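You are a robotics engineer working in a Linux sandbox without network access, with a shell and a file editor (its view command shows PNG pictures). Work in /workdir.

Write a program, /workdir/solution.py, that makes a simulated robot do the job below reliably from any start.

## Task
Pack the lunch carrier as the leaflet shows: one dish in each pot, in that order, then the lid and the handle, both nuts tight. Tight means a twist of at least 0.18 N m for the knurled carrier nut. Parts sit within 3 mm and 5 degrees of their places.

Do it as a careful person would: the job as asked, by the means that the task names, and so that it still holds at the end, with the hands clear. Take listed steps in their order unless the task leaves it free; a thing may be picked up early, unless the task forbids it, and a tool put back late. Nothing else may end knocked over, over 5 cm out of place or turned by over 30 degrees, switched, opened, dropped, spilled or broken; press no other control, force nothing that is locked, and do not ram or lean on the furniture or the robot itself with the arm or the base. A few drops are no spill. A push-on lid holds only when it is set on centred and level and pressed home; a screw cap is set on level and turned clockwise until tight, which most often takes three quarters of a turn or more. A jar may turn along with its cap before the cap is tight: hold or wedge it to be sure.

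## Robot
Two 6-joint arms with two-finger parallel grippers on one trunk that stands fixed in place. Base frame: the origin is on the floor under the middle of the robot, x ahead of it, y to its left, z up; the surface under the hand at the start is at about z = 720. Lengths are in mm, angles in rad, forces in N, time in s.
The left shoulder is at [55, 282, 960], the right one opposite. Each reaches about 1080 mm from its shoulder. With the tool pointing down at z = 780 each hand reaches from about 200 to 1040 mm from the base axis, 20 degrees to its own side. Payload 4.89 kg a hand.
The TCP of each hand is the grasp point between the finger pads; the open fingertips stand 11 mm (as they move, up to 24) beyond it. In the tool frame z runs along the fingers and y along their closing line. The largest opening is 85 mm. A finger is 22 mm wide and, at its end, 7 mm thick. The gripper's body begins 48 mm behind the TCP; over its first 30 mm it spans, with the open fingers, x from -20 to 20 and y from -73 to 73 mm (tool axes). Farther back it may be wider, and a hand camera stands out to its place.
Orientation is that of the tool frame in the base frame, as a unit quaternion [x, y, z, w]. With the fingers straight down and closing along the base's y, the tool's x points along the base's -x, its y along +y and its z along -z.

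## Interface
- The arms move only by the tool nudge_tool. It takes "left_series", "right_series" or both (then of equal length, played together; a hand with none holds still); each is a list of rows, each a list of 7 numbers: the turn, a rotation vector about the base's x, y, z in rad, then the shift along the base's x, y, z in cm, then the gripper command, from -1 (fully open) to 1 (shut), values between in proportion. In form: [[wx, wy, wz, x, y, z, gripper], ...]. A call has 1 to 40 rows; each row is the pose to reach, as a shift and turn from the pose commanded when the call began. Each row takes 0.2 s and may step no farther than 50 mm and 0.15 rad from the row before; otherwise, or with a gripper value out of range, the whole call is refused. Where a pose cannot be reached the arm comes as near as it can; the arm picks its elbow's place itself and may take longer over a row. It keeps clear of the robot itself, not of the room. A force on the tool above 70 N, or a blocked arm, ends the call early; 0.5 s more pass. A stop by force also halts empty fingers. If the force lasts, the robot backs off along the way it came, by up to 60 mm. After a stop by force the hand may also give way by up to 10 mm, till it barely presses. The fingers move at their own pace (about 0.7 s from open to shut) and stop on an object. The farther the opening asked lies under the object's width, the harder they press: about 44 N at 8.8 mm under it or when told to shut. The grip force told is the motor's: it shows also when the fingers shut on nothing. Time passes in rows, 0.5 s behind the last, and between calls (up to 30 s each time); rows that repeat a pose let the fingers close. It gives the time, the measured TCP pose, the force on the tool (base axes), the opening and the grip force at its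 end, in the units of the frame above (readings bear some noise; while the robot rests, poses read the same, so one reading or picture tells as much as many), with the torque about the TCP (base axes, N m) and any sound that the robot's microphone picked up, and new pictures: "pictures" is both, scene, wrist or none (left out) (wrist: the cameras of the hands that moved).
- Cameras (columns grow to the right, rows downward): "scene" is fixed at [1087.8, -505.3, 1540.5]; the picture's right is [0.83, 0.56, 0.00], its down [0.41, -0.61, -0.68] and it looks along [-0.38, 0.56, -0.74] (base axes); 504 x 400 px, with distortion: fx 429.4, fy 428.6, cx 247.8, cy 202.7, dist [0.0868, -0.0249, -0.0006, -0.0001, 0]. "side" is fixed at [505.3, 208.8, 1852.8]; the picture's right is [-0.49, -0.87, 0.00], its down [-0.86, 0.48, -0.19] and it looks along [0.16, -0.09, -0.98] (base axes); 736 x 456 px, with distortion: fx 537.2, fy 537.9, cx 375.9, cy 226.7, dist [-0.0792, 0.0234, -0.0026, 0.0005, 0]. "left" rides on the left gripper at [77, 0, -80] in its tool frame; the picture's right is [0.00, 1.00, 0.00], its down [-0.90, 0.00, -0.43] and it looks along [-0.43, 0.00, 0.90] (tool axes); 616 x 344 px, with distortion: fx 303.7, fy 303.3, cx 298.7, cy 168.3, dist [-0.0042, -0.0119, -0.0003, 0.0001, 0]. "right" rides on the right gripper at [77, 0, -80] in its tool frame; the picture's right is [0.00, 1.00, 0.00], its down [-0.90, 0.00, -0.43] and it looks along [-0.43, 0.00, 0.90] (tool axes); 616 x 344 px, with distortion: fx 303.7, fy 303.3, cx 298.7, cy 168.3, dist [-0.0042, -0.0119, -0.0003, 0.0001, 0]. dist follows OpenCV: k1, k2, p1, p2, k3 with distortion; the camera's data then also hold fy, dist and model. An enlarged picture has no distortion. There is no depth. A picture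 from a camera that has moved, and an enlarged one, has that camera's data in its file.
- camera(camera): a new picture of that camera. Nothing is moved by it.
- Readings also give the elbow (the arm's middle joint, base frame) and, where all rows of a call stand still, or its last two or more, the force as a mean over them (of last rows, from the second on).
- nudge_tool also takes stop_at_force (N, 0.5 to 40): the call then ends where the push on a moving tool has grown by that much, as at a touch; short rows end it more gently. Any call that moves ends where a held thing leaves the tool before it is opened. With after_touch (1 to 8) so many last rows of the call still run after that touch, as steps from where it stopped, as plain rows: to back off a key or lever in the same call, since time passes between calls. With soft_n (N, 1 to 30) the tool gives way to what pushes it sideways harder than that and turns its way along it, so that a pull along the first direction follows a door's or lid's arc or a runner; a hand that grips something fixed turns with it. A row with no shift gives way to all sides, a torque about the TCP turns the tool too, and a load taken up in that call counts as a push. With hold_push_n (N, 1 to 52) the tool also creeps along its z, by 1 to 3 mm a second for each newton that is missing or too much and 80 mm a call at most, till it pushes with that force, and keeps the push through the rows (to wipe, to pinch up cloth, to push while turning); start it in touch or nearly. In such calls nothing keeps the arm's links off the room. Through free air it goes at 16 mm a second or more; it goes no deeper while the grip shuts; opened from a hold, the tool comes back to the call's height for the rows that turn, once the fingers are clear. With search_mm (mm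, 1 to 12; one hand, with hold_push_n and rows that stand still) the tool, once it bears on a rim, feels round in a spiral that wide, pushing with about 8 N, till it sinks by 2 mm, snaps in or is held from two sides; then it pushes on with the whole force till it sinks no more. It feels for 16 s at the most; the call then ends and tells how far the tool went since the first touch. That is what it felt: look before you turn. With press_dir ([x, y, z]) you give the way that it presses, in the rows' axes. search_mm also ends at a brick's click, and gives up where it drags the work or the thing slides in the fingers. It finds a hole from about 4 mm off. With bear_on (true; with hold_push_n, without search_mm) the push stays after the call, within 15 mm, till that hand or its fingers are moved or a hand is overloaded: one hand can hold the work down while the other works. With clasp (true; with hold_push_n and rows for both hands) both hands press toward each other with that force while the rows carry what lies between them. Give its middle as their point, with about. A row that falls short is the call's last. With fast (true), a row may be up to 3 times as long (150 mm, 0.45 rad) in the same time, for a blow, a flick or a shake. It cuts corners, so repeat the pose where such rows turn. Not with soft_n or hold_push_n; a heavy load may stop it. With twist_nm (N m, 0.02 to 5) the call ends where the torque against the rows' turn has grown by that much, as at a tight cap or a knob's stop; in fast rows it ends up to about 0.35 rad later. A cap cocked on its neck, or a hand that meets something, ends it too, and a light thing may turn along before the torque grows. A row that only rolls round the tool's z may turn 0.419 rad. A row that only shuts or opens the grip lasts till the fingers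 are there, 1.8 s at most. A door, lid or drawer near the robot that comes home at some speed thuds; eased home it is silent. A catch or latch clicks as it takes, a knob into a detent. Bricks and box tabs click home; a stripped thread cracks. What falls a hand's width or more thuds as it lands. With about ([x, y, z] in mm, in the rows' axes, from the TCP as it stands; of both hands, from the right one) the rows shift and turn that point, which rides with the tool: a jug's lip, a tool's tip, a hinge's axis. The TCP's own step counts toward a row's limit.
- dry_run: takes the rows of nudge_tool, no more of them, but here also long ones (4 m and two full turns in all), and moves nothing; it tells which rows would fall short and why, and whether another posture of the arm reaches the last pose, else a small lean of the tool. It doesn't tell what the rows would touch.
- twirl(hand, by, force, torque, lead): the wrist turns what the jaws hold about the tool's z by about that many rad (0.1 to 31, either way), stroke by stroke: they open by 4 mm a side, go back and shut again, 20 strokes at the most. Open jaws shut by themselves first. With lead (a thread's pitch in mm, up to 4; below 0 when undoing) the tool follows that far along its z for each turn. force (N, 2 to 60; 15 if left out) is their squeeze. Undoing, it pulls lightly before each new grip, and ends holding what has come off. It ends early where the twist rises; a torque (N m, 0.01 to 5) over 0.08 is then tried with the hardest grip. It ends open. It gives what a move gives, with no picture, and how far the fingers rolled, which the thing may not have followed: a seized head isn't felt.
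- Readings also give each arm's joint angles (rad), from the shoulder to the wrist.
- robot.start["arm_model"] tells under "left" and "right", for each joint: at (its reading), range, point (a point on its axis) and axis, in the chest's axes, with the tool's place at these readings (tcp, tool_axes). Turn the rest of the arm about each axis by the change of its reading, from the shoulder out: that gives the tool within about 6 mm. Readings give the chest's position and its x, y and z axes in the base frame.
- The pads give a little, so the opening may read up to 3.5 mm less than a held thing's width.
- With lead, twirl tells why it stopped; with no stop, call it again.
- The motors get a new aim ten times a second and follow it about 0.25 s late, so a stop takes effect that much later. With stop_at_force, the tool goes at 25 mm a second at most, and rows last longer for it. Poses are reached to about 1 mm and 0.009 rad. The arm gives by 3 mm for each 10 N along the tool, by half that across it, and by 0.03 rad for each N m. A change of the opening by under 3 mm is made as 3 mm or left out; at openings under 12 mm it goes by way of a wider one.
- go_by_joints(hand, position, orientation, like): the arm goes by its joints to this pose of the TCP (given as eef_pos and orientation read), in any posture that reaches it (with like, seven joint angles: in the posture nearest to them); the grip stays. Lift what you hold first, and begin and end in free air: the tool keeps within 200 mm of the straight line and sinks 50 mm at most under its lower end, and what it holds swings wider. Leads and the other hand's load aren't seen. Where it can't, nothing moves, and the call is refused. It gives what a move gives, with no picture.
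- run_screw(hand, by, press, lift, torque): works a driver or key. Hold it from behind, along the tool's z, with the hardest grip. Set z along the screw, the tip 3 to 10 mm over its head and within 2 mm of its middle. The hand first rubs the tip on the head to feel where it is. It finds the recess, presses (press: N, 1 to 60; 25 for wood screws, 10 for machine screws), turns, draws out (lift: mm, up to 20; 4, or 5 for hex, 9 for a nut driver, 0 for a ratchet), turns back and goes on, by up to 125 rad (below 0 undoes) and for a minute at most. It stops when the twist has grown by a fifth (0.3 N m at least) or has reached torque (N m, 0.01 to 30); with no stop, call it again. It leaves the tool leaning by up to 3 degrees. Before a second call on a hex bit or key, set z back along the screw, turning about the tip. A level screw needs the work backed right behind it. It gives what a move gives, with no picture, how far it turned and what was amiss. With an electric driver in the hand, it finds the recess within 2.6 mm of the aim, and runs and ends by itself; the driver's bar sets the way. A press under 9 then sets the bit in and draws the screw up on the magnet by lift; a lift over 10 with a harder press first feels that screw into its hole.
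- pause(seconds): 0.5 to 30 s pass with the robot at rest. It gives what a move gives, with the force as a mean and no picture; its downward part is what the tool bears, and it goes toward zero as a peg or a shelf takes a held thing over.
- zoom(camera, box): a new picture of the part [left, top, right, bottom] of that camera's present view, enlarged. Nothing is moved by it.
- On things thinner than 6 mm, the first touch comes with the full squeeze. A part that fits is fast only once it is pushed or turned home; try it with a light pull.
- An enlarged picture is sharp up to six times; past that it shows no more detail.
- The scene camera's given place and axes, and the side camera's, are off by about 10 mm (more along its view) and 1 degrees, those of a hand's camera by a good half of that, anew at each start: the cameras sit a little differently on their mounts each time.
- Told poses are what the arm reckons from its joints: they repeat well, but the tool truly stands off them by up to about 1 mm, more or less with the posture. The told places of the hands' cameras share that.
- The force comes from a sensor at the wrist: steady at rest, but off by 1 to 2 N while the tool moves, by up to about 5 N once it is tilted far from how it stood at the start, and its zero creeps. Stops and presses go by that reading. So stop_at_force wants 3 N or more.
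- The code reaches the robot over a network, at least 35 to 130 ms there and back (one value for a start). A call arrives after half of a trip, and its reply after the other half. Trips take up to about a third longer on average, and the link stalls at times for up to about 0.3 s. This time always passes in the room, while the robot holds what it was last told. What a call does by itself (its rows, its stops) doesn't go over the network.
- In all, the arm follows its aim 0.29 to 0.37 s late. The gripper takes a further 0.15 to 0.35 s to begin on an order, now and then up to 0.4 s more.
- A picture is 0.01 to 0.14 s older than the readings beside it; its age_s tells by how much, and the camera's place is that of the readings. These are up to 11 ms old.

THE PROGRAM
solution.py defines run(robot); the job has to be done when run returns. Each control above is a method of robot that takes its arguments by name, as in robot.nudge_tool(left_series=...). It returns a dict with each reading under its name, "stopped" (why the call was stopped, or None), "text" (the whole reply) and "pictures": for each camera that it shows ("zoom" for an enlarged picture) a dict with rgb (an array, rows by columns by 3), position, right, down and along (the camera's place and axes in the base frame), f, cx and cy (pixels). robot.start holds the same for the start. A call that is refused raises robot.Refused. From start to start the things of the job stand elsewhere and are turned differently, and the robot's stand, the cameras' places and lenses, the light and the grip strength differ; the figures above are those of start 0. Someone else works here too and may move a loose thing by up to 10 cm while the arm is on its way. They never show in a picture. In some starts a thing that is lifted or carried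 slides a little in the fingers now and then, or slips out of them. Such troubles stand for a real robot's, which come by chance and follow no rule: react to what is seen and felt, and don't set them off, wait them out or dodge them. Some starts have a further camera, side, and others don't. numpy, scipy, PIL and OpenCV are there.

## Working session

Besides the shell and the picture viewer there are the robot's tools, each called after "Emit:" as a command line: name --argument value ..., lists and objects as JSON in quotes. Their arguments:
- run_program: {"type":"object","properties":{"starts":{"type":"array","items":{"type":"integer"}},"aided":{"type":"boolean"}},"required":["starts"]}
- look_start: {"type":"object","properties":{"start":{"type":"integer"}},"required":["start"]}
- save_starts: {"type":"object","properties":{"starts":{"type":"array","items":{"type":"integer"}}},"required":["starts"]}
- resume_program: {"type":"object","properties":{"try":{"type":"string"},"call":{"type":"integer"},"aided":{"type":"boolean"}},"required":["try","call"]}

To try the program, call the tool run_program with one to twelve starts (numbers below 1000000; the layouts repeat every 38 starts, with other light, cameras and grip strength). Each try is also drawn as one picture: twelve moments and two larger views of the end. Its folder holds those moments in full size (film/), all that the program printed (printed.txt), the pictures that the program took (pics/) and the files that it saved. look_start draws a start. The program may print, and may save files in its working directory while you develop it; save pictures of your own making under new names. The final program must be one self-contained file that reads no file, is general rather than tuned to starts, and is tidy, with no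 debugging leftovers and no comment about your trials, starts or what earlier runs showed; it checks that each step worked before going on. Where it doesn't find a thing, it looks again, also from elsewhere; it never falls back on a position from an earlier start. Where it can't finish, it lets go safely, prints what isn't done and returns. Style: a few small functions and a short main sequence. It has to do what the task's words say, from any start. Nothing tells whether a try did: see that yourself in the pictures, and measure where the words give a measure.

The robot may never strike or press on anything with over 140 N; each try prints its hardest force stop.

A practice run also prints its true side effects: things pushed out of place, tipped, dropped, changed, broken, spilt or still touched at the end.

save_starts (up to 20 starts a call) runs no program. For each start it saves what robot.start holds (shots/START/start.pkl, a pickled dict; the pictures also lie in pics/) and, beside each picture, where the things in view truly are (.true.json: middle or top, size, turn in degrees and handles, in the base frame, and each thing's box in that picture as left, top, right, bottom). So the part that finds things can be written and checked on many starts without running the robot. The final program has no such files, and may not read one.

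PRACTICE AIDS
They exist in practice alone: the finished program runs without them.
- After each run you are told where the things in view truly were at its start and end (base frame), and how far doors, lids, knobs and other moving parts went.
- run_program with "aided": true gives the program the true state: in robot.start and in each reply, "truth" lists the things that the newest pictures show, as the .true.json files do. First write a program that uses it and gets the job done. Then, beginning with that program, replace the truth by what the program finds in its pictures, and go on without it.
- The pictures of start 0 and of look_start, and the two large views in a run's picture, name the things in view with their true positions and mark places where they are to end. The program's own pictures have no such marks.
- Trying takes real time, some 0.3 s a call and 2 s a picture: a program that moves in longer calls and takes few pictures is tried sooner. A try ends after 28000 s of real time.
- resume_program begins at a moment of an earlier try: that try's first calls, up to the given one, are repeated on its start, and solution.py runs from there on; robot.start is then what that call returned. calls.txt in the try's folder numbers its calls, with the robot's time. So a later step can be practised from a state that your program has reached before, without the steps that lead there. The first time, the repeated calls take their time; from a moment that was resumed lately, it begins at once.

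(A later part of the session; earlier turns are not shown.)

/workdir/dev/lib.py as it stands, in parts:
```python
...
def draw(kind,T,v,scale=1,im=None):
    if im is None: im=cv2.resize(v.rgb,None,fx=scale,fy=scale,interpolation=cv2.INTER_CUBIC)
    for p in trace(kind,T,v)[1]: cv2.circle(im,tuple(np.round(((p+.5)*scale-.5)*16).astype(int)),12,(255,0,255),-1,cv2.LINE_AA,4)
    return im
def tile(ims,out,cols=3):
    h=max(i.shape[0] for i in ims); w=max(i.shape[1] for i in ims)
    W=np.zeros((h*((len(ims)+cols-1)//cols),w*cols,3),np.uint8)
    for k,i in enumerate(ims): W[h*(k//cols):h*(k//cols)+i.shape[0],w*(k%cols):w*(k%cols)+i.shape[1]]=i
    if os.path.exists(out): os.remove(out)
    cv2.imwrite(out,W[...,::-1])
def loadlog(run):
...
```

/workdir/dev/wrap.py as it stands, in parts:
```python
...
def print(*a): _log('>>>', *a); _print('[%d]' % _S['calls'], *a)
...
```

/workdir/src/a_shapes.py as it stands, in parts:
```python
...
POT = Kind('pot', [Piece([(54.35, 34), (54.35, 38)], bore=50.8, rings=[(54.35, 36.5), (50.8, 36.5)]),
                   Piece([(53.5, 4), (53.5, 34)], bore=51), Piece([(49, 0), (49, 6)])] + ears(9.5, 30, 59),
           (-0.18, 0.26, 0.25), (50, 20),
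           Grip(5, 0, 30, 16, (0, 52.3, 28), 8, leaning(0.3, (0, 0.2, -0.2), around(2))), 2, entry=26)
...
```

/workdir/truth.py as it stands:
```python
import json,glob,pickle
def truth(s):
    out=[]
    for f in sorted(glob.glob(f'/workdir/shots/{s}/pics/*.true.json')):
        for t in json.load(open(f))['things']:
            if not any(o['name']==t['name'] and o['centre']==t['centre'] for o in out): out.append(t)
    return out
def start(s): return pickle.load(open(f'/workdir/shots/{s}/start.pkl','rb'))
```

```bash
cd /workdir; sed -n 1,400p runs/019_start17/log.txt | cut -c1-230 | awk 'NR>30' | head -190
```

```text
[ 141   217 p55]  see pot left match 0.96 [839.5  29.9 735.2] yaw -1.6 tilt 0.0 ERR [ 0.5 -0.1 -0.8] yaw 0.4 tilt 0.0 0.1s
[ 141   217 p55]    carrier 0.88 [839.5  30.2 729.2] yaw -2.3 tilt 0.0 ERR [ 0.5  0.2 -1.1] yaw -0.3 tilt 0.0
[ 145   223 p57]  see corn cake left match 0.96 [ 650.3 -269.2  727.7] yaw 1.0 tilt 22.0 ERR [0.  0.8 0.4] yaw 0.0 tilt 1.0 0.0s
[ 149   228 p58]  see corn cake left match 0.95 [ 650.3 -269.5  727.5] yaw -2.3 tilt 21.0 ERR [0.2 0.8 0.2] yaw 0.0 tilt 0.0 0.1s
[ 157   243 p59]    load ['corn cake 0.92', 'frame 0.86'] w 47.9 3.2 d [-1.74 -0.42 -1.4 ] [ 0.  0. -0.] frame d [-0.38 -0.1 ] |  [-0.8 -0.9 -1.6] yaw 0.0 tilt -0.8 |  [ 0.1  0.1 -1.1] yaw -0.5 tilt 0.0
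[ 161   251 p59]    release corn cake [-0.06 -0.73 12.27] gf 3.2
[ 169   262 p61]  see pot left match 0.96 [839.7  29.6 735.1] yaw -1.6 tilt 0.0 ERR [ 0.7 -0.4 -0.9] yaw 0.4 tilt 0.0 0.1s
[ 169   262 p61]    carrier 0.87 [839.6  30.  729.2] yaw -2.3 tilt 0.0 ERR [ 0.6  0.  -1.1] yaw -0.3 tilt 0.0
[ 173   265 p63]  see corn cake left match 0.95 [840.6  30.6 740.7] yaw 29.7 tilt 0.0 ERR [0.6 0.6 0.2] yaw 0.0 tilt 0.0 0.0s
[ 173   265 p63] PACK pot
[ 173   265 p63] PLAN pot 1 ('left', array([-0.  ,  0.  , -0.15]), array([-0.  , -0.  , -0.04])) 0.3s
[ 177   269 p65]  see pot left match 0.95 [839.8  29.6 735.3] yaw -1.6 tilt 0.0 ERR [ 0.8 -0.4 -0.7] yaw 0.4 tilt 0.0 0.1s
[ 177   269 p65]    carrier 0.89 [839.7  30.  729.4] yaw -2.3 tilt 0.0 ERR [ 0.7 -0.  -0.8] yaw -0.3 tilt 0.0
[ 181   274 p67]  see pot left match 0.95 [725.6 231.9 729. ] yaw -8.4 tilt 0.0 ERR [ 0.6 -0.1 -1. ] yaw -0.4 tilt 0.0 0.1s
[ 185   279 p68]  see pot left match 0.88 [725.7 231.8 729.3] yaw -8.4 tilt 0.0 ERR [ 0.7 -0.2 -0.7] yaw -0.4 tilt 0.0 0.1s
[ 193   293 p69]    load ['pot 0.90', 'frame 0.84'] w 4.8 38.0 d [0.61 0.54 0.38] [ 0.02  0.22 -0.45] frame d [-0.15  0.07] |  [1.1 0.1 0.5] yaw -0.9 tilt 0.4 |  [ 0.5  0.1 -0.8] yaw -0.6 tilt 0.0
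[ 198   306 p69]    stop left stopped in row 6 (left hand): the force on the tool changed  [840.6, 82.4, 813.0] [0.2, 0.0, 0.7] 4.8 []
[ 198   306 p69]    release pot [ 0.13  0.2  40.36] gf 38.1
[ 206   316 p71]  see pot left match 0.94 [839.5  30.5 769.5] yaw -1.5 tilt 0.0 ERR [ 0.5  0.5 -0.5] yaw 0.5 tilt 0.0 0.1s
[ 206   316 p71]    carrier 0.85 [839.6  30.2 729.4] yaw -2.4 tilt 0.0 ERR [ 0.6  0.2 -0.8] yaw -0.4 tilt 0.0
[ 210   320 p73]  see pot left match 0.92 [839.5  30.5 769.2] yaw -1.5 tilt 0.0 ERR [ 0.5  0.5 -0.8] yaw 0.5 tilt 0.0 0.1s
[ 210   320 p73] PACK pork patty
[ 210   320 p73] PLAN pork patty 1 ('right', array([-0. , -0.1,  0. ]), array([ 0.05, -0.09,  0.48])) 0.7s
[ 215   330 p75]  see pot right match 0.92 [839.6  30.  770.6] yaw -1.3 tilt 0.0 ERR [ 0.6 -0.   0.6] yaw 0.7 tilt 0.0 0.1s
[ 215   330 p75]    carrier 0.84 [839.5  29.7 730.8] yaw -2.1 tilt 0.0 ERR [ 0.5 -0.3  0.5] yaw -0.1 tilt 0.0
[ 219   336 p77]  see pork patty right match 0.99 [ 818.8 -390.6  733.6] yaw 5.1 tilt 0.0 ERR [ 0.8 -0.6 -1.4] yaw 0.0 tilt 0.0 0.0s
[ 223   341 p78]  see pork patty right match 0.96 [ 818.8 -390.7  733.5] yaw 3.4 tilt 0.0 ERR [ 0.8 -0.7 -1.5] yaw 0.0 tilt 0.0 0.0s
[ 231   356 p79]    load ['pork patty 0.98', 'frame 0.89'] w 50.8 3.8 d [-0.01 -1.1  -0.08] [0. 0. 0.] frame d [ 0.05 -0.24] |  [ 1.2 -0.6 -1.1] yaw 0.0 tilt 0.1 |  [ 0.6 -0.5  0.5] yaw -0.0 tilt 0.0
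[ 235   364 p79]    release pork patty [ 0.45 -0.16 46.16] gf 3.6
[ 243   374 p81]  see pot right match 0.94 [840.   30.1 769.3] yaw -1.3 tilt 0.0 ERR [ 1.   0.1 -0.7] yaw 0.7 tilt 0.0 0.1s
[ 243   374 p81]    carrier 0.82 [839.8  29.8 729.7] yaw -2.2 tilt 0.0 ERR [ 0.8 -0.2 -0.5] yaw -0.2 tilt 0.0
[ 247   378 p83]  see pork patty right match 0.95 [840.3  29.6 775.4] yaw 22.7 tilt 0.0 ERR [ 1.3 -0.4 -1.6] yaw 0.0 tilt 0.0 0.0s
[ 247   378 p83] PACK pot
[ 247   378 p83] PLAN pot 1 ('left', array([ 0.02, -0.1 ,  0.22]), array([-0.  , -0.1 , -0.04])) 0.1s
[ 252   388 p85]  see pot left match 0.94 [839.5  30.4 768.9] yaw -1.4 tilt 0.0 ERR [ 0.5  0.4 -1.1] yaw 0.6 tilt 0.0 0.1s
[ 252   388 p85]    carrier 0.85 [839.6  30.1 729. ] yaw -2.3 tilt 0.0 ERR [ 0.6  0.1 -1.2] yaw -0.3 tilt 0.0
[ 256   393 p87]  see pot left match 0.94 [727.7 393.  729.1] yaw -167.7 tilt 0.0 ERR [ 0.7 -0.  -0.9] yaw 0.3 tilt 0.0 0.1s
[ 260   398 p88]  see pot left match 0.94 [727.7 393.  729.1] yaw -167.7 tilt 0.0 ERR [ 0.7 -0.  -0.9] yaw 0.3 tilt 0.0 0.1s
[ 268   413 p89]    load ['pot 0.83', 'frame 0.93'] w 4.8 38.5 d [-1.69  0.32  0.82] [ 0.24  0.34 -1.02] frame d [0.09 0.15] |  [ 1.  -0.1  0.5] yaw -0.3 tilt 0.4 |  [ 0.7  0.2 -1.2] yaw -0.4 tilt 0.0
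[ 273   425 p89]    stop left stopped in row 6 (left hand): the force on the tool changed  [835.2, -21.9, 847.9] [0.0, 0.8, 0.8] 4.8 []
[ 273   425 p89]    release pot [ 0.07  0.42 75.56] gf 37.7
[ 281   435 p91]  see pot left match 0.94 [839.   30.5 803.3] yaw 177.4 tilt 0.0 ERR [ 0.   0.5 -0.7] yaw 0.4 tilt 0.0 0.1s
[ 281   435 p91]    carrier 0.86 [839.2  30.1 729.5] yaw -2.3 tilt 0.0 ERR [ 0.2  0.1 -0.8] yaw -0.3 tilt 0.0
[ 285   438 p93]  see pot left match 0.92 [839.2  30.5 803.3] yaw 177.4 tilt 0.0 ERR [ 0.2  0.5 -0.7] yaw 0.4 tilt 0.0 0.1s
[ 285   438 p93] PACK sauce tub
[ 285   438 p93] PLAN sauce tub 1 ('right', array([-0. , -0.1,  0. ]), array([ 0.05, -0.09,  0.48])) 1.2s
[ 290   449 p95]  see pot right match 0.94 [839.6  30.1 803.6] yaw 177.6 tilt 0.0 ERR [ 0.6  0.1 -0.4] yaw 0.6 tilt 0.0 0.1s
[ 290   449 p95]    carrier 0.88 [839.7  29.8 729.7] yaw -2.3 tilt 0.0 ERR [ 0.7 -0.2 -0.6] yaw -0.3 tilt 0.0
[ 294   454 p97]  see sauce tub right match 0.88 [ 784.9 -268.3  732.9] yaw -15.4 tilt 0.0 ERR [ 0.9 -0.3 -1.1] yaw 0.0 tilt 0.0 0.0s
[ 298   459 p98]  see sauce tub right match 0.90 [ 785.1 -268.4  733. ] yaw -15.4 tilt 0.0 ERR [ 1.1 -0.4 -1. ] yaw 0.0 tilt 0.0 0.1s
[ 301   466 p98]    stop right stopped in row 6 (right hand): the held thing left the tool; [784.4, -268.7, 761.2] [0.3, -0.9, 0.2] 47.6 []
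[ 302   468 p98]    stop right stopped in row 5 (right hand): the held thing left the tool; [784.2, -268.8, 801.4] [0.6, -0.1, -0.4] 56.4 []
[ 302   468 p98] >>> Trying again: the sauce tub slipped out of the fingers.
[ 310   481 p100]  see pot left match 0.93 [839.1  30.4 803.2] yaw 177.4 tilt 0.0 ERR [ 0.1  0.4 -0.8] yaw 0.4 tilt 0.0 0.1s
[ 310   481 p100]    carrier 0.89 [839.3  30.1 729.2] yaw -2.4 tilt 0.0 ERR [ 0.3  0.1 -1. ] yaw -0.4 tilt 0.0
[ 315   491 p102]  see sauce tub right match 0.85 [ 784.  -270.   733.8] yaw -171.2 tilt 6.1 ERR [ 0.5  0.  -0.3] yaw 0.0 tilt 6.1 0.2s
[ 315   491 p102] PLAN sauce tub 1 ('right', array([-0.12, -0.05, -0.26]), array([ 0.05, -0.09,  0.48])) 1.4s
[ 319   496 p104]  see pot right match 0.90 [839.7  30.  803.5] yaw 177.7 tilt 0.0 ERR [ 0.7 -0.  -0.5] yaw 0.7 tilt 0.0 0.1s
[ 319   496 p104]    carrier 0.85 [839.8  29.7 729.5] yaw -2.3 tilt 0.0 ERR [ 0.8 -0.3 -0.7] yaw -0.3 tilt 0.0
[ 323   501 p106]  see sauce tub right match 0.90 [ 784.6 -268.9  732.7] yaw -9.6 tilt 0.0 ERR [ 0.6  0.1 -1.3] yaw 0.0 tilt 0.0 0.1s
[ 327   506 p107]  see sauce tub right match 0.88 [ 784.6 -269.   732.8] yaw -15.4 tilt 0.0 ERR [ 0.6 -0.  -1.2] yaw 0.0 tilt 0.0 0.1s
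[ 335   521 p108]    load ['sauce tub 0.98', 'frame 0.87'] w 47.9 3.8 d [ 0.15 -0.16  0.13] [ 0. -0.  0.] frame d [-0.21  0.05] |  [ 1.1 -0.  -1. ] yaw 0.0 tilt 0.1 |  [ 0.6 -0.2 -0.7] yaw -0.4 tilt 0.0
[ 339   528 p108]    release sauce tub [-0.35  0.05 79.91] gf 3.0
[ 347   538 p110]  see pot right match 0.92 [839.4  29.9 803.9] yaw 177.6 tilt 0.0 ERR [ 0.4 -0.1 -0.1] yaw 0.6 tilt 0.0 0.1s
[ 347   538 p110]    carrier 0.86 [839.6  29.6 730. ] yaw -2.3 tilt 0.0 ERR [ 0.6 -0.4 -0.3] yaw -0.3 tilt 0.0
[ 351   542 p112]  see sauce tub right match 0.87 [839.4  29.2 808.5] yaw 24.9 tilt 0.0 ERR [ 1.4 -0.8 -1.5] yaw 0.0 tilt 0.0 0.1s
[ 351   542 p112] PACK pot
[ 351   542 p112] PLAN pot 1 ('left', array([ 0.3 , -0.04,  1.45]), array([-0.01, -0.3 , -0.04])) 0.1s
[ 356   553 p114]  see pot left match 0.93 [839.1  30.4 803.3] yaw 177.4 tilt 0.0 ERR [ 0.1  0.4 -0.7] yaw 0.4 tilt 0.0 0.1s
[ 356   553 p114]    carrier 0.89 [839.4  30.1 729.4] yaw -2.3 tilt 0.0 ERR [ 0.4  0.1 -0.8] yaw -0.3 tilt 0.0
[ 360   559 p116]  see pot left match 0.90 [936.2 426.  729. ] yaw 83.1 tilt 0.0 ERR [ 0.2  0.  -1. ] yaw 0.1 tilt 0.0 0.1s
[ 363   564 p117]  see pot left match 0.86 [936.1 426.  729.2] yaw 83.0 tilt 0.0 ERR [ 0.1  0.  -0.8] yaw -0.0 tilt 0.0 0.1s
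[ 371   580 p118]    load ['pot 0.84', 'frame 0.92'] w 4.8 39.1 d [-0.34  3.45  3.03] [0.62 0.4  0.59] frame d [0.09 0.29] |  [-0.7  2.7  1.6] yaw -0.1 tilt -1.6 |  [ 0.5  0.4 -0.8] yaw -0.2 tilt 0.0
[ 374   584 p118]    stop left stopped in row 8 (left hand): the force on the tool changed  [837.0, 80.6, 916.7] [-1.1, 1.1, -1.2] 4.8 []
[ 377   587 p119]    load ['pot 0.85', 'frame 0.90'] w 4.8 38.9 d [ 0.22 -0.14  0.23] [-0.46  0.33  0.22] frame d [ 0.19 -0.2 ] |  [-0.1  2.6  1.5] yaw -0.2 tilt -2.2 |  [ 0.6  0.2 -0.8] yaw -0.2 tilt 0.0
[ 380   592 p119]    stop left stopped in row 8 (left hand): the force on the tool changed  [836.1, 80.3, 917.4] [0.1, 1.3, 0.2] 5.3 []
[ 383   595 p120]    load ['pot 0.85', 'frame 0.91'] w 4.8 38.7 d [-0.15  0.11  0.29] [-0.04  0.03  0.06] frame d [-0.11  0.08] |  [-0.4  2.5  1.2] yaw -0.1 tilt -1.9 |  [ 0.5  0.3 -0.8] yaw -0.2 tilt 0.0
[ 386   600 p120]    stop left stopped in row 6 (left hand): the force on the tool changed  [838.4, 79.6, 919.2] [0.1, 0.9, -0.3] 5.3 []
[ 389   602 p121]    load ['pot 0.83', 'frame 0.87'] w 5.3 38.1 d [-0.14  0.27  0.15] [ 0.24 -0.08  0.45] frame d [-0.09 -0.68] |  [-1.   2.9  1.9] yaw 0.3 tilt -1.5 |  [ 0.4 -0.4 -0.8] yaw -0.6 tilt 0.0
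[ 392   607 p121]    stop left stopped in row 7 (left hand): the force on the tool changed  [837.8, 79.6, 917.9] [-0.9, 0.4, 0.9] 4.8 []
[ 395   610 p122]    load ['pot 0.84', 'frame 0.93'] w 4.8 38.6 d [-0.09 -0.1   0.03] [-0.1   0.11 -0.39] frame d [0.1  0.47] |  [-0.8  3.3  1.2] yaw -0.0 tilt -1.8 |  [ 0.5  0.1 -0.8] yaw -0.1 tilt 0.0
[ 398   614 p122]    stop left stopped in row 6 (left hand): the force on the tool changed  [837.2, 78.8, 918.6] [0.0, 0.7, -0.5] 5.3 []
[ 401   617 p123]    load ['pot 0.82', 'frame 0.92'] w 5.3 38.1 d [0.98 0.79 0.36] [ 0.41 -0.58  0.87] frame d [0.08 0.3 ] |  [-0.5  3.8  2.3] yaw 0.7 tilt -1.3 |  [ 0.6  0.4 -0.8] yaw -0.2 tilt 0.0
[ 404   622 p123]    stop left stopped in row 6 (left hand): the force on the tool changed  [835.5, 79.5, 917.4] [0.0, 0.4, -0.1] 5.3 []
[ 407   625 p124]    load ['pot 0.83', 'frame 0.92'] w 4.8 38.3 d [-0.73 -1.03 -0.41] [-0.39  0.33 -0.74] frame d [ 0.02 -0.22] |  [-0.1  3.5  1.4] yaw -0.0 tilt -1.5 |  [ 0.6  0.1 -0.8] yaw -0.3 tilt 0.0
[ 410   630 p124]    stop left stopped in row 8 (left hand): the force on the tool changed  [840.0, 79.4, 918.6] [-0.3, 0.2, 0.3] 4.8 []
[ 411   632 p124] >>> Trying again: the pot does not go home.
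[ 416   642 p124]    stop left stopped in row 6 (left hand): the force on the tool changed  [887.1, 428.4, 774.0] [0.3, 0.0, 1.0] 4.8 []
[ 416   642 p124]    release pot [936.61 426.56 733.18] gf 38.1
[ 424   655 p126]  see pot left match 0.94 [839.3  30.4 802.7] yaw 177.5 tilt 0.0 ERR [ 0.3  0.4 -1.3] yaw -0.5 tilt 0.0 0.1s
[ 424   655 p126]    carrier 0.87 [839.5  30.1 728.9] yaw -2.3 tilt 0.0 ERR [ 0.5  0.1 -1.4] yaw -0.3 tilt 0.0
[ 428   661 p128]  see pot left match 0.90 [939.8 426.3 728.9] yaw 82.6 tilt 0.0 ERR [ 0.8  0.3 -1.1] yaw -0.4 tilt 0.0 0.4s
[ 428   661 p128] PLAN pot 1 ('left', array([ 0.3 , -0.04,  1.44]), array([-0.01, -0.3 , -0.04])) 0.1s
[ 432   667 p130]  see pot left match 0.92 [839.4  30.4 803.1] yaw 177.5 tilt 0.0 ERR [ 0.4  0.4 -0.9] yaw -0.5 tilt 0.0 0.1s
[ 432   667 p130]    carrier 0.87 [839.5  30.1 729.2] yaw -2.3 tilt 0.0 ERR [ 0.5  0.1 -1.1] yaw -0.3 tilt 0.0
[ 436   673 p132]  see pot left match 0.90 [939.8 426.6 728.9] yaw 82.6 tilt 0.0 ERR [ 0.8  0.6 -1.1] yaw -0.4 tilt 0.0 0.1s
[ 440   680 p133]  see pot left match 0.83 [939.7 426.5 729.2] yaw 82.6 tilt 0.0 ERR [ 0.7  0.5 -0.8] yaw -0.4 tilt 0.0 0.1s
[ 448   694 p134]    load ['pot 0.83', 'frame 0.92'] w 4.8 38.4 d [-0.91  3.25  3.14] [ 0.78  0.57 -0.06] frame d [-0.1  -0.18] |  [-0.3  2.5  1.5] yaw -0.3 tilt -0.1 |  [ 0.4 -0.1 -1.1] yaw -0.1 tilt 0.0
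[ 452   702 p134]    stop left stopped in row 5 (left hand): the force on the tool changed  [836.9, 80.9, 895.9] [-0.6, 1.2, -2.2] 4.8 []
[ 455   706 p135]    load ['pot 0.86', 'frame 0.92'] w 4.8 38.9 d [ 0.27  0.59 -0.58] [ 0.06 -0.12  0.06] frame d [ 0.21 -0.36] |  [0.  2.7 1.3] yaw 0.1 tilt -1.5 |  [ 0.7 -0.5 -1.1] yaw 0.1 tilt 0.0
[ 458   711 p135]    stop left stopped in row 8 (left hand): the force on the tool changed  [836.1, 79.8, 917.8] [0.0, 1.3, -0.3] 4.8 []
[ 461   714 p136]    load ['pot 0.80', 'frame 0.87'] w 4.8 38.8 d [ 2.47 -0.12 -0.17] [ 0.37 -3.4   1.07] frame d [-0.04  0.17] |  [-0.1  2.4  0.9] yaw -0.6 tilt -0.7 |  [ 0.6  0.7 -1.1] yaw 0.1 tilt 0.0
[ 464   718 p136]    stop left stopped in row 7 (left hand): the force on the tool changed  [838.3, 79.7, 919.9] [0.7, 0.3, 0.8] 4.8 []
[ 467   721 p137]    load ['pot 0.86', 'frame 0.91'] w 4.8 38.4 d [-0.25 -1.23 -0.5 ] [-0.92  0.54 -0.14] frame d [ 0.04 -0.18] |  [0.4 2.  0.2] yaw -0.3 tilt -1.0 |  [ 0.7  0.5 -1.1] yaw 0.2 tilt 0.0
[ 472   732 p137]    stop left stopped in row 5 (left hand): the force on the tool changed  [837.9, 81.2, 883.6] [-0.6, -0.3, 0.7] 4.8 []
[ 475   735 p138]    load ['pot 0.88', 'frame 0.88'] w 4.8 38.4 d [-0.04  0.11 -0.05] [ 0.28  0.09 -0.14] frame d [ 0.06 -0.02] |  [-0.3  1.2  0.9] yaw -1.0 tilt -0.8 |  [ 0.7  0.5 -1.1] yaw 0.3 tilt 0.0
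[ 478   740 p138]    stop left stopped in row 8 (left hand): the force on the tool changed  [837.0, 80.1, 919.6] [-1.0, 0.7, -0.5] 4.8 []
[ 481   743 p139]    load ['pot 0.87', 'frame 0.91'] w 4.8 38.1 d [-0.06 -0.26 -0.09] [-0.35  0.05 -0.05] frame d [-0.04 -0.05] |  [0.2 1.3 0.6] yaw -0.6 tilt -1.8 |  [ 0.7  0.5 -1.1] yaw 0.3 tilt 0.0
[ 484   748 p139]    stop left stopped in row 7 (left hand): the force on the tool changed  [835.4, 81.1, 920.1] [0.4, 1.2, 0.1] 4.8 []
[ 487   751 p140]    load ['pot 0.84', 'frame 0.92'] w 4.8 38.4 d [-0.07  0.81  0.15] [ 0.38 -0.12  0.47] frame d [-0.07 -0.13] |  [0.2 1.9 1.1] yaw -0.2 tilt -1.7 |  [ 0.6  0.3 -1.1] yaw 0.1 tilt 0.0
[ 490   756 p140]    stop left stopped in row 8 (left hand): the force on the tool changed  [840.1, 80.2, 920.0] [0.4, 0.0, 1.4] 4.8 []
[ 491   757 p140] >>> Trying again: the pot does not go home.
[ 496   768 p140]    stop left stopped in row 6 (left hand): the force on the tool changed  [889.6, 430.1, 777.0] [-0.6, 0.0, 0.7] 4.8 []
[ 496   768 p140]    release pot [939.86 426.81 734.03] gf 37.4
[ 504   781 p142]  see pot left match 0.94 [839.1  29.7 803.3] yaw 177.8 tilt 0.0 ERR [ 1.1 -0.3 -0.7] yaw -0.2 tilt 0.0 0.1s
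[ 504   781 p142]    carrier 0.85 [839.4  29.3 729.4] yaw -1.9 tilt 0.0 ERR [ 0.4  0.3 -0.8] yaw 0.1 tilt 0.0
[ 508   787 p144]  see pot left match 0.89 [942.  427.9 729.2] yaw 85.6 tilt 0.0 ERR [-0.  -0.1 -0.8] yaw -0.4 tilt 0.0 0.1s
[ 508   787 p144] PLAN pot 1 ('left', array([ 0.3 , -0.02,  1.49]), array([-0.01, -0.3 , -0.03])) 0.1s
[ 512   793 p146]  see pot left match 0.94 [838.9  29.7 803.2] yaw 177.8 tilt 0.0 ERR [ 0.9 -0.3 -0.8] yaw -0.2 tilt 0.0 0.1s
[ 512   793 p146]    carrier 0.87 [839.3  29.4 729.2] yaw -2.0 tilt 0.0 ERR [ 0.3  0.4 -1. ] yaw 0.0 tilt 0.0
[ 516   798 p148]  see pot left match 0.88 [942.2 428.1 729. ] yaw 85.6 tilt 0.0 ERR [ 0.2  0.1 -1. ] yaw -0.4 tilt 0.0 0.1s
[ 520   805 p149]  see pot left match 0.86 [942.  428.1 729.2] yaw 85.5 tilt 0.0 ERR [ 0.   0.1 -0.8] yaw -0.5 tilt 0.0 0.1s
[ 528   820 p150]    load ['pot 0.68', 'frame 0.90'] w 4.8 39.1 d [0.06 0.45 4.11] [ 0.38 -0.39 -0.46] frame d [0.28 0.18] |  [-0.2  1.3  1.6] yaw -1.2 tilt -1.2 |  [ 0.5  0.6 -1. ] yaw 0.2 tilt 0.0
[ 531   825 p150]    stop left stopped in row 11 (left hand): the force on the tool changed [836.4, 81.2, 917.7] [0.2, 0.0, 1.0] 4.8 []
[ 534   828 p151]    load ['pot 0.82', 'frame 0.90'] w 4.8 38.0 d [ 0.29 -0.43 -0.64] [-1.56  0.32  1.49] frame d [ 0.07 -0.27] |  [0.1 0.9 1.2] yaw -0.9 tilt -0.7 |  [ 0.6  0.3 -1. ] yaw 0.3 tilt 0.0
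[ 537   833 p151]    stop left stopped in row 7 (left hand): the force on the tool changed  [836.3, 80.9, 916.9] [-0.1, 0.5, -1.3] 4.8 []
[ 540   836 p152]    load ['pot 0.82', 'frame 0.91'] w 4.8 38.6 d [-0.09  0.3   0.15] [ 0.18 -0.09 -0.04] frame d [0.22 0.01] |  [-0.2  1.1  1.5] yaw -0.6 tilt -0.9 |  [ 0.8  0.3 -1. ] yaw 0.4 tilt 0.0
[ 543   840 p152]    stop left stopped in row 6 (left hand): the force on the tool changed  [838.9, 80.3, 918.4] [-1.1, 0.6, -0.2] 4.8 []
[ 546   843 p153]    load ['pot 0.82', 'frame 0.90'] w 4.8 38.0 d [ 0.15  0.43 -0.03] [ 0.15 -0.26  0.44] frame d [-0.22  0.11] |  [0.  2.  1.7] yaw -0.0 tilt -0.8 |  [ 0.6  0.4 -1. ] yaw 0.2 tilt 0.0
[ 551   853 p153]    stop left stopped in row 5 (left hand): the force on the tool changed  [837.7, 81.2, 882.0] [-0.3, 0.0, 0.8] 4.8 []
[ 554   857 p154]    load ['pot 0.83', 'frame 0.90'] w 4.8 38.5 d [-0.54 -0.43 -0.35] [-0.34  0.54 -0.76] frame d [-0.08  0.14] |  [-0.2  1.4  1.4] yaw -1.3 tilt -0.1 |  [ 0.5  0.6 -1. ] yaw 0.3 tilt 0.0
[ 557   861 p154]    stop left stopped in row 7 (left hand): the force on the tool changed  [837.3, 79.6, 918.8] [0.1, 0.6, 1.1] 5.3 []
[ 560   864 p155]    load ['pot 0.83', 'frame 0.92'] w 4.8 38.5 d [ 0.09 -0.68 -0.19] [-0.11  0.21 -0.06] frame d [0.04 0.05] |  [-0.2  0.8  1.6] yaw -1.4 tilt -0.7 |  [ 0.6  0.6 -1. ] yaw 0.4 tilt 0.0
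[ 563   869 p155]    stop left stopped in row 8 (left hand): the force on the tool changed  [835.4, 81.1, 917.5] [0.3, -0.1, -0.7] 4.8 []
[ 566   872 p156]    load ['pot 0.84', 'frame 0.90'] w 4.8 38.3 d [-0.09 -0.17 -0.2 ] [-0.23  0.13 -0.16] frame d [-0.02 -0.09] |  [0.1 0.3 0.8] yaw -1.6 tilt -0.7 |  [ 0.5  0.5 -1. ] yaw 0.4 tilt 0.0
[ 569   877 p156]    stop left stopped in row 10 (left hand): the force on the tool changed [838.2, 80.5, 919.0] [-1.0, 0.1, -0.6] 4.8 []
[ 570   879 p156] >>> Trying again: the pot does not go home.
[ 575   890 p156]    stop left stopped in row 8 (left hand): the force on the tool changed  [891.1, 427.8, 773.9] [-0.4, 0.0, 0.8] 4.8 []
[ 575   890 p156]    release pot [942.36 428.37 731.48] gf 39.0
[ 583   903 p158]  see pot left match 0.90 [838.7  29.7 803.4] yaw 178.0 tilt 0.0 ERR [ 0.7 -0.3 -0.6] yaw -0.0 tilt 0.0 0.1s
[ 583   903 p158]    carrier 0.86 [839.   29.4 729.3] yaw -1.8 tilt 0.0 ERR [-0.   0.4 -1. ] yaw 0.2 tilt 0.0
[ 587   909 p160]  see pot left match 0.89 [943.4 428.6 729.3] yaw 87.2 tilt 0.0 ERR [ 0.4 -0.4 -0.7] yaw 0.2 tilt 0.0 0.1s
[ 587   909 p160] PLAN pot 1 ('left', array([0.3 , 0.05, 1.72]), array([ 0.05, -0.3 ,  0.17])) 0.1s
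[ 591   915 p162]  see pot left match 0.90 [839.   29.7 803.4] yaw 177.9 tilt 0.0 ERR [ 1.  -0.3 -0.6] yaw -0.1 tilt 0.0 0.1s
[ 591   915 p162]    carrier 0.86 [839.4  29.4 729.3] yaw -1.9 tilt 0.0 ERR [ 0.4  0.4 -0.9] yaw 0.1 tilt 0.0
[ 595   920 p164]  see pot left match 0.84 [944.1 428.9 729.1] yaw 87.2 tilt 0.0 ERR [ 1.1 -0.1 -0.9] yaw 0.2 tilt 0.0 7.2s
[ 599   935 p165]  see pot left match 0.77 [943.6 428.7 729.6] yaw 87.0 tilt 0.0 ERR [ 0.6 -0.3 -0.4] yaw -0.0 tilt 0.0 0.2s
[ 607   950 p166]    load ['pot 0.77', 'frame 0.92'] w 3.6 36.7 d [0.08 2.96 2.9 ] [ 0.57 -0.51  0.73] frame d [0.23 0.47] |  [-0.4  2.4  2.1] yaw -0.2 tilt 0.8 |  [ 0.6  0.8 -0.9] yaw 0.4 tilt 0.0
[ 611   958 p166]    stop left stopped in row 5 (left hand): the force on the tool changed  [827.3, 78.4, 897.8] [-0.6, 0.9, -1.1] 3.6 []
[ 614   961 p167]    load ['pot 0.77', 'frame 0.91'] w 3.6 36.7 d [-0.24  0.07  0.58] [ 0.01 -0.36  0.3 ] frame d [-0.17 -0.39] |  [-0.4  2.1  2.7] yaw -0.0 tilt -0.6 |  [ 0.4  0.5 -0.9] yaw 0.4 tilt 0.0
[ 618   969 p167]    stop left stopped in row 5 (left hand): the force on the tool changed  [826.5, 77.6, 897.6] [0.2, 1.6, -1.4] 3.6 []
[ 621   972 p168]    load ['pot 0.76', 'frame 0.87'] w 3.6 37.0 d [0.47 1.7  0.  ] [ 1.24 -0.49  0.82] frame d [-0.21 -0.11] |  [-0.   3.7  2.6] yaw 1.1 tilt 0.5 |  [ 0.2  0.3 -0.9] yaw 0.2 tilt 0.0
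[ 624   977 p168]    stop left stopped in row 9 (left hand): the force on the tool changed  [829.8, 77.2, 918.2] [0.0, 0.4, 1.0] 3.6 []
[ 627   980 p169]    load ['pot 0.78', 'frame 0.91'] w 3.6 36.8 d [-0.34 -0.26 -0.02] [-0.01 -0.05 -0.22] frame d [ 0.38 -0.74] |  [-0.3  3.7  1.9] yaw 1.2 tilt -2.8 |  [ 0.6 -0.4 -0.9] yaw -0.1 tilt 0.0
[ 630   985 p169]    stop left stopped in row 7 (left hand): the force on the tool changed  [828.6, 76.8, 918.3] [-0.4, 0.5, 0.9] 3.6 []
[ 633   988 p170]    load ['pot 0.78', 'frame 0.88'] w 3.6 36.5 d [-0.09 -0.62 -0.62] [-0.5   0.05 -0.41] frame d [-0.18  0.08] |  [-0.7  2.6  1.2] yaw 0.6 tilt -1.6 |  [ 0.4 -0.3 -0.9] yaw -0.1 tilt 0.0
[ 636   993 p170]    stop left stopped in row 7 (left hand): the force on the tool changed  [828.6, 76.0, 919.4] [-0.3, 0.9, 0.3] 3.6 []
[ 639   996 p171]    load ['pot 0.77', 'frame 0.91'] w 3.6 36.8 d [0.23 0.23 0.22] [ 0.2  -0.08  0.15] frame d [-0.08 -0.03] |  [-0.1  2.5  1.2] yaw 1.1 tilt -1.9 |  [ 0.4 -0.3 -0.9] yaw 0.1 tilt 0.0
[ 642  1000 p171]    stop left stopped in row 6 (left hand): the force on the tool changed  [826.3, 76.5, 918.9] [0.1, 1.3, 0.0] 3.6 []
[ 645  1003 p172]    load ['pot 0.79', 'frame 0.92'] w 3.6 36.3 d [-0.01 -0.15 -0.07] [-0.02 -0.08  0.06] frame d [-0.26  0.01] |  [-0.1  2.8  1.7] yaw 0.5 tilt -1.6 |  [ 0.1 -0.3 -0.9] yaw 0.4 tilt 0.0
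[ 648  1008 p172]    stop left stopped in row 7 (left hand): the force on the tool changed  [829.4, 76.9, 919.3] [-0.1, 0.9, -0.5] 3.6 []
[ 649  1009 p172] >>> Trying again: the pot does not go home.
[ 654  1020 p172]    stop left stopped in row 6 (left hand): the force on the tool changed  [896.0, 418.5, 774.9] [0.1, 0.2, 0.3] 3.6 []
[ 654  1020 p172]    release pot [944.33 428.43 733.4 ] gf 36.8
[ 662  1033 p174]  see pot left match 0.92 [839.1  28.8 802.7] yaw 177.7 tilt 0.0 ERR [ 0.1 -0.2 -1.3] yaw -0.3 tilt 0.0 0.1s
[ 662  1033 p174]    carrier 0.87 [839.5  28.7 728.7] yaw -2.1 tilt 0.0 ERR [ 0.5 -0.3 -1.6] yaw -0.1 tilt 0.0
[ 666  1039 p176]  see pot left match 0.89 [947.6 429.  729.5] yaw 86.1 tilt 0.0 ERR [ 0.6 -0.  -0.5] yaw 0.1 tilt 0.0 0.1s
[ 666  1039 p176] PLAN pot 1 ('left', array([0.3 , 0.04, 1.7 ]), array([ 0.05, -0.3 ,  0.16])) 0.1s
[ 670  1045 p178]  see pot left match 0.93 [838.8  28.9 803.1] yaw 177.7 tilt 0.0 ERR [-0.2 -0.1 -0.9] yaw -0.3 tilt 0.0 0.1s
[ 670  1045 p178]    carrier 0.89 [839.2  28.7 729.1] yaw -2.1 tilt 0.0 ERR [ 0.2 -0.3 -1.1] yaw -0.1 tilt 0.0
[ 674  1050 p180]  see pot left match 0.89 [948.  429.  729.4] yaw 86.1 tilt 0.0 ERR [ 1.  -0.  -0.6] yaw 0.1 tilt 0.0 0.1s
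[ 678  1058 p181]  see pot left match 0.80 [947.7 428.9 729.7] yaw 86.0 tilt 0.0 ERR [ 0.7 -0.1 -0.3] yaw -0.0 tilt 0.0 0.2s
[ 686  1073 p182]    load ['pot 0.72', 'frame 0.92'] w 3.6 36.7 d [-0.5   2.94  2.39] [0.76 0.15 0.31] frame d [0.57 0.07] |  [-0.2  2.7  1.8] yaw -0.1 tilt -0.2 |  [ 0.7 -0.2 -1.1] yaw 0.1 tilt 0.0
[ 689  1078 p182]    stop left stopped in row 11 (left hand): the force on the tool changed [826.9, 77.8, 915.3] [-1.4, 1.2, -1.8] 3.6 []
[ 692  1081 p183]    load ['pot 0.74', 'frame 0.92'] w 3.6 36.7 d [-0.17  0.02  0.2 ] [-0.35 -0.05  0.05] frame d [-0.2   0.02] |  [-0.9  2.9  1. ] yaw 0.2 tilt -1.6 |  [ 0.5 -0.2 -1.1] yaw 0.2 tilt 0.0
[ 695  1086 p183]    stop left stopped in row 8 (left hand): the force on the tool changed  [826.0, 76.9, 916.8] [-0.5, 1.2, -0.9] 3.6 []
[ 698  1089 p184]    load ['pot 0.74', 'frame 0.93'] w 3.6 36.8 d [-0.52 -0.08  0.3 ] [-0.17  0.13 -0.07] frame d [-0.34 -0.  ] |  [-0.9  2.2  1.7] yaw 0.0 tilt -1.6 |  [ 0.2 -0.2 -1.1] yaw 0.3 tilt 0.0
[ 701  1094 p184]    stop left stopped in row 8 (left hand): the force on the tool changed  [827.4, 77.2, 917.7] [-0.5, 1.1, -0.4] 3.6 []
[ 704  1097 p185]    load ['pot 0.74', 'frame 0.93'] w 3.6 36.3 d [0.8  0.83 0.16] [ 0.82 -0.85  0.54] frame d [0.41 0.  ] |  [-0.1  3.1  2.1] yaw 0.7 tilt -0.9 |  [ 0.6  0.8 -1.1] yaw 0.2 tilt 0.0
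[ 708  1105 p185]    stop left stopped in row 5 (left hand): the force on the tool changed  [828.2, 77.7, 895.4] [-0.5, 0.6, -1.9] 3.6 []
[ 711  1108 p186]    load ['pot 0.77', 'frame 0.91'] w 3.6 35.9 d [0.37 0.7  0.45] [ 0.19 -0.42  0.53] frame d [ 0.46 -0.05] |  [-0.1  3.5  1.8] yaw 1.6 tilt -1.8 |  [ 1.1  0.7 -1.1] yaw -0.3 tilt 0.0
[ 714  1113 p186]    stop left stopped in row 7 (left hand): the force on the tool changed  [828.8, 75.5, 917.8] [-0.5, 0.1, 0.6] 3.6 []
[ 717  1116 p187]    load ['pot 0.78', 'frame 0.86'] w 3.6 36.8 d [ 0.11 -0.06  0.03] [ 0.04 -0.13  0.01] frame d [-0.44 -0.18] |  [-0.2  3.2  2. ] yaw 0.8 tilt -1.9 |  [ 0.6  0.6 -1.1] yaw 0.0 tilt 0.0
[ 720  1120 p187]    stop left stopped in row 6 (left hand): the force on the tool changed  [826.0, 75.9, 917.5] [-0.1, 1.1, 0.7] 3.6 []
[ 723  1123 p188]    load ['pot 0.76', 'frame 0.86'] w 3.6 36.8 d [-0.13 -0.36  0.08] [-0.03 -0.22 -0.15] frame d [-0.16 -0.16] |  [-0.5  3.6  2. ] yaw 0.7 tilt -1.9 |  [ 0.5  0.4 -1.1] yaw 0.3 tilt 0.0
[ 726  1128 p188]    stop left stopped in row 7 (left hand): the force on the tool changed  [829.9, 76.8, 917.9] [-0.2, 0.5, -0.3] 3.6 []
[ 727  1130 p188] >>> Trying again: the pot does not go home.
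[ 732  1141 p188]    stop left stopped in row 6 (left hand): the force on the tool changed  [900.0, 419.8, 774.2] [0.5, 0.4, 0.6] 3.6 []
[ 732  1141 p188]    release pot [948.18 429.37 734.24] gf 37.4
[ 740  1153 p190]  see pot left match 0.93 [839.6  28.7 803.1] yaw 177.2 tilt 0.0 ERR [ 0.6 -0.3 -0.9] yaw 0.2 tilt 0.0 0.1s
```

```bash
cd /workdir; cat dev/t11.py dev/shape.py | head -90; cat > dev/t16.py <<'E'
from lib import *
for run in ['019_start15','019_start17','019_start19','019_start35','015_start17','015_start2','015_start35','015_start19']:
    L=loadlog(run); import collections
    print(run, collections.Counter((e['tag'],e['kind']) for e in L if e['tag']!='rec'))
e=[e for e in loadlog('019_start17') if e['tag']=='held_pose' and e['kind']=='pot'][3]
print(e['t'])
E
cd dev; python t16.py
```

```text
from lib import *
ims=[]
L=loadlog('019_start35')
for n in (150,159,175):
    e=[e for e in L if e['n']==n and e['kind']=='corn cake'][-1]
    for v in e['get']()[-2:]: ims.append(crop(e['K'],e['T'],v,380,pad=1.5))
L=loadlog('019_start17')
for n in (371,461):
    e=[e for e in L if e['n']==n and e['kind']=='pot'][-1]; f=[e for e in L if e['n']==n and e['kind']=='frame'][-1]
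    v=e['get']()[0]; im=draw(POT,e['T'],v,1.5); ims2=draw(FRAME,f['T'],f['get']()[0],1.5,im); ims.append(ims2)
tile(ims[:5],'/tmp/a.png',5); tile(ims[5:],'/tmp/b.png',2)
a,b=cv2.imread('/tmp/a.png'),cv2.imread('/tmp/b.png'); W=np.zeros((a.shape[0]+b.shape[0],1900,3),np.uint8); W[:380,:a.shape[1]]=a; W[380:,:b.shape[1]]=b; cv2.imwrite('/tmp/a.png',W)
from lib import *
import dataclasses
runs=['012_start0','012_start2','012_start17','012_start35','015_start2','015_start17','015_start19','015_start35']
def entries(name,tags=('take','pick','rec','measure'),per=4):
    out=[]
    for r in runs:
        es=[e for e in loadlog(r) if e['kind']==name and e['tag'] in tags and e['score']>0.6 and len(e['views'])>1]
        es.sort(key=lambda e:-len(e['views'])); out+=es[:per]
    for e in out: e['v']=e['get']()
    return out
def sharp(kind,views,T):
    s=[]
    for v in views:
        _,px,n,w=trace(kind,T,v)
        if len(px)<8: continue
        o,st=nearest_edges(kind,v,px,n,3)
        s.append(np.average(np.minimum(st/.05,1)/(1+(o/.8)**2),weights=w))
    return np.mean(s)
def score(K,E,keep=False):
    s=[]
    for e in E:
        T=fit(K,e['v'],e['T'],(4,3,2,2),(0,0,0,1,1,1)); s.append(sharp(K,e['v'],T))
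        if keep: e['T']=T
    return np.mean(s)
def optimise(make,p,E,steps=(.4,.2,.1)):
    p=np.array(p,float); best=score(make(p),E); print(p,best,flush=True)
    for st in steps:
        for i in range(len(p)):
            for d in (st,-st):
                moved=False
                while True:
                    q=p.copy(); q[i]+=d; s=score(make(q),E)
                    if s>best+1e-4: p,best,moved=q,s,True
                    else: break
                if moved: break
        score(make(p),E,True); print(p,best,flush=True)
    print('err',np.array([apply(e['T'],make(p).middle)-e['t']['centre'] for e in E if e['t']]).T)
    return p
if __name__=='__main__':
    w=sys.argv[1]
    if w=='nut':
        optimise(lambda p:dataclasses.replace(NUT,pieces=[Piece([(p[0],p[1]),(p[0],16)],rings=[(p[2],16),(p[0],16)],outline=.7),Piece([(p[3],0),(p[3],p[1])],outline=.7)]),[13.5,6,3.3,6],entries('nut'))
    if w=='tub':
        optimise(lambda p:dataclasses.replace(DISHES[2],pieces=[Piece([(p[0],p[1]),(p[0],22)],outline=1),Piece([(p[2],0),(p[3],p[1])],outline=1)]),[24.5,16,19,23],entries('sauce tub',per=3))
    if w=='flan':
        optimise(lambda p:dataclasses.replace(DISHES[3],pieces=[Piece([(27,19),(27,20)],rings=[(p[0],20),(p[1],p[2])]),Piece([(21,0),(25.5,19)])]),[27,24.1,20],entries('flan',per=3))
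019_start15 Counter({('fit_carrier', 'frame'): 133, ('held_pose', 'nut'): 10, ('measure', 'nut'): 6, ('held_pose', 'pot'): 4, ('held_pose', 'sauce tub'): 2, ('calibrate', 'lid'): 1, ('calibrate', 'pot'): 1, ('held_pose', 'corn cake'): 1, ('held_pose', 'pork patty'): 1, ('held_pose', 'flan'): 1, ('held_pose', 'lid'): 1, ('held_pose', 'handle'): 1})
019_start17 Counter({('fit_carrier', 'frame'): 196, ('held_pose', 'pot'): 39, ('measure', 'nut'): 6, ('held_pose', 'nut'): 3, ('calibrate', 'lid'): 1, ('calibrate', 'pot'): 1, ('held_pose', 'corn cake'): 1, ('held_pose', 'pork patty'): 1, ('held_pose', 'sauce tub'): 1, ('held_pose', 'flan'): 1, ('held_pose', 'lid'): 1, ('held_pose', 'handle'): 1})
019_start19 Counter({('fit_carrier', 'frame'): 49, ('calibrate', 'lid'): 1, ('calibrate', 'pot'): 1, ('held_pose', 'pot'): 1})
019_start35 Counter({('fit_carrier', 'frame'): 18, ('calibrate', 'lid'): 1, ('calibrate', 'pot'): 1, ('held_pose', 'pot'): 1, ('held_pose', 'corn cake'): 1})
015_start17 Counter({('measure', 'frame'): 68, ('check_load', 'frame'): 17, ('check_load', 'nut'): 14, ('check_load', 'pot'): 10, ('take', 'nut'): 7, ('take', 'pot'): 4, ('check_load', 'corn cake'): 2, ('check_load', 'pork patty'): 2, ('check_load', 'sauce tub'): 2, ('check_load', 'flan'): 2, ('check_load', 'lid'): 2, ('check_load', 'handle'): 2, ('calibrate', 'lid'): 1, ('calibrate', 'pot'): 1, ('take', 'corn cake'): 1, ('take', 'pork patty'): 1, ('take', 'sauce tub'): 1, ('take', 'flan'): 1, ('take', 'lid'): 1, ('take', 'handle'): 1})
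015_start2 Counter({('measure', 'frame'): 96, ('check_load', 'nut'): 54, ('check_load', 'frame'): 37, ('check_load', 'pot'): 8, ('take', 'nut'): 6, ('measure', 'nut'): 6, ('take', 'corn cake'): 5, ('take', 'pot'): 4, ('check_load', 'corn cake'): 2, ('check_load', 'pork patty'): 2, ('check_load', 'sauce tub'): 2, ('take', 'flan'): 2, ('check_load', 'flan'): 2, ('check_load', 'lid'): 2, ('check_load', 'handle'): 2, ('calibrate', 'lid'): 1, ('calibrate', 'pot'): 1, ('take', 'pork patty'): 1, ('take', 'sauce tub'): 1, ('take', 'lid'): 1, ('take', 'handle'): 1})
015_start35 Counter({('measure', 'frame'): 54, ('check_load', 'frame'): 11, ('check_load', 'pot'): 10, ('take', 'pot'): 4, ('check_load', 'corn cake'): 2, ('check_load', 'pork patty'): 2, ('check_load', 'sauce tub'): 2, ('check_load', 'flan'): 2, ('check_load', 'lid'): 2, ('check_load', 'handle'): 2, ('calibrate', 'lid'): 1, ('calibrate', 'pot'): 1, ('take', 'corn cake'): 1, ('take', 'pork patty'): 1, ('take', 'sauce tub'): 1, ('take', 'flan'): 1, ('take', 'lid'): 1, ('take', 'handle'): 1})
015_start19 Counter({('measure', 'frame'): 18, ('take', 'corn cake'): 5, ('check_load', 'pot'): 2, ('calibrate', 'lid'): 1, ('calibrate', 'pot'): 1, ('take', 'pot'): 1, ('check_load', 'frame'): 1})
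{'name': 'carrier pot', 'centre': [840.0, 30.0, 936.0], 'size': [155.0, 109.0, 38.0], 'yaw': -2.0, 'tilt': 2, 'foot_top_z': [915.0, 957.0]}
```

```bash
cd /workdir/dev; cat > t16.py <<'E'
from lib import *
ims=[]
L=loadlog('019_start17')
es=[e for e in L if e['tag']=='held_pose' and e['kind']=='pot']
for e in (es[1],es[3]):
    v=e['get']()[0]; ims.append(cv2.resize(v.rgb,None,fx=1.5,fy=1.5,interpolation=cv2.INTER_CUBIC)); ims.append(draw(POT,e['T'],v,1.5))
tile(ims,'/tmp/a.png',2)
E
python t16.py
```

```text
(no output)
```

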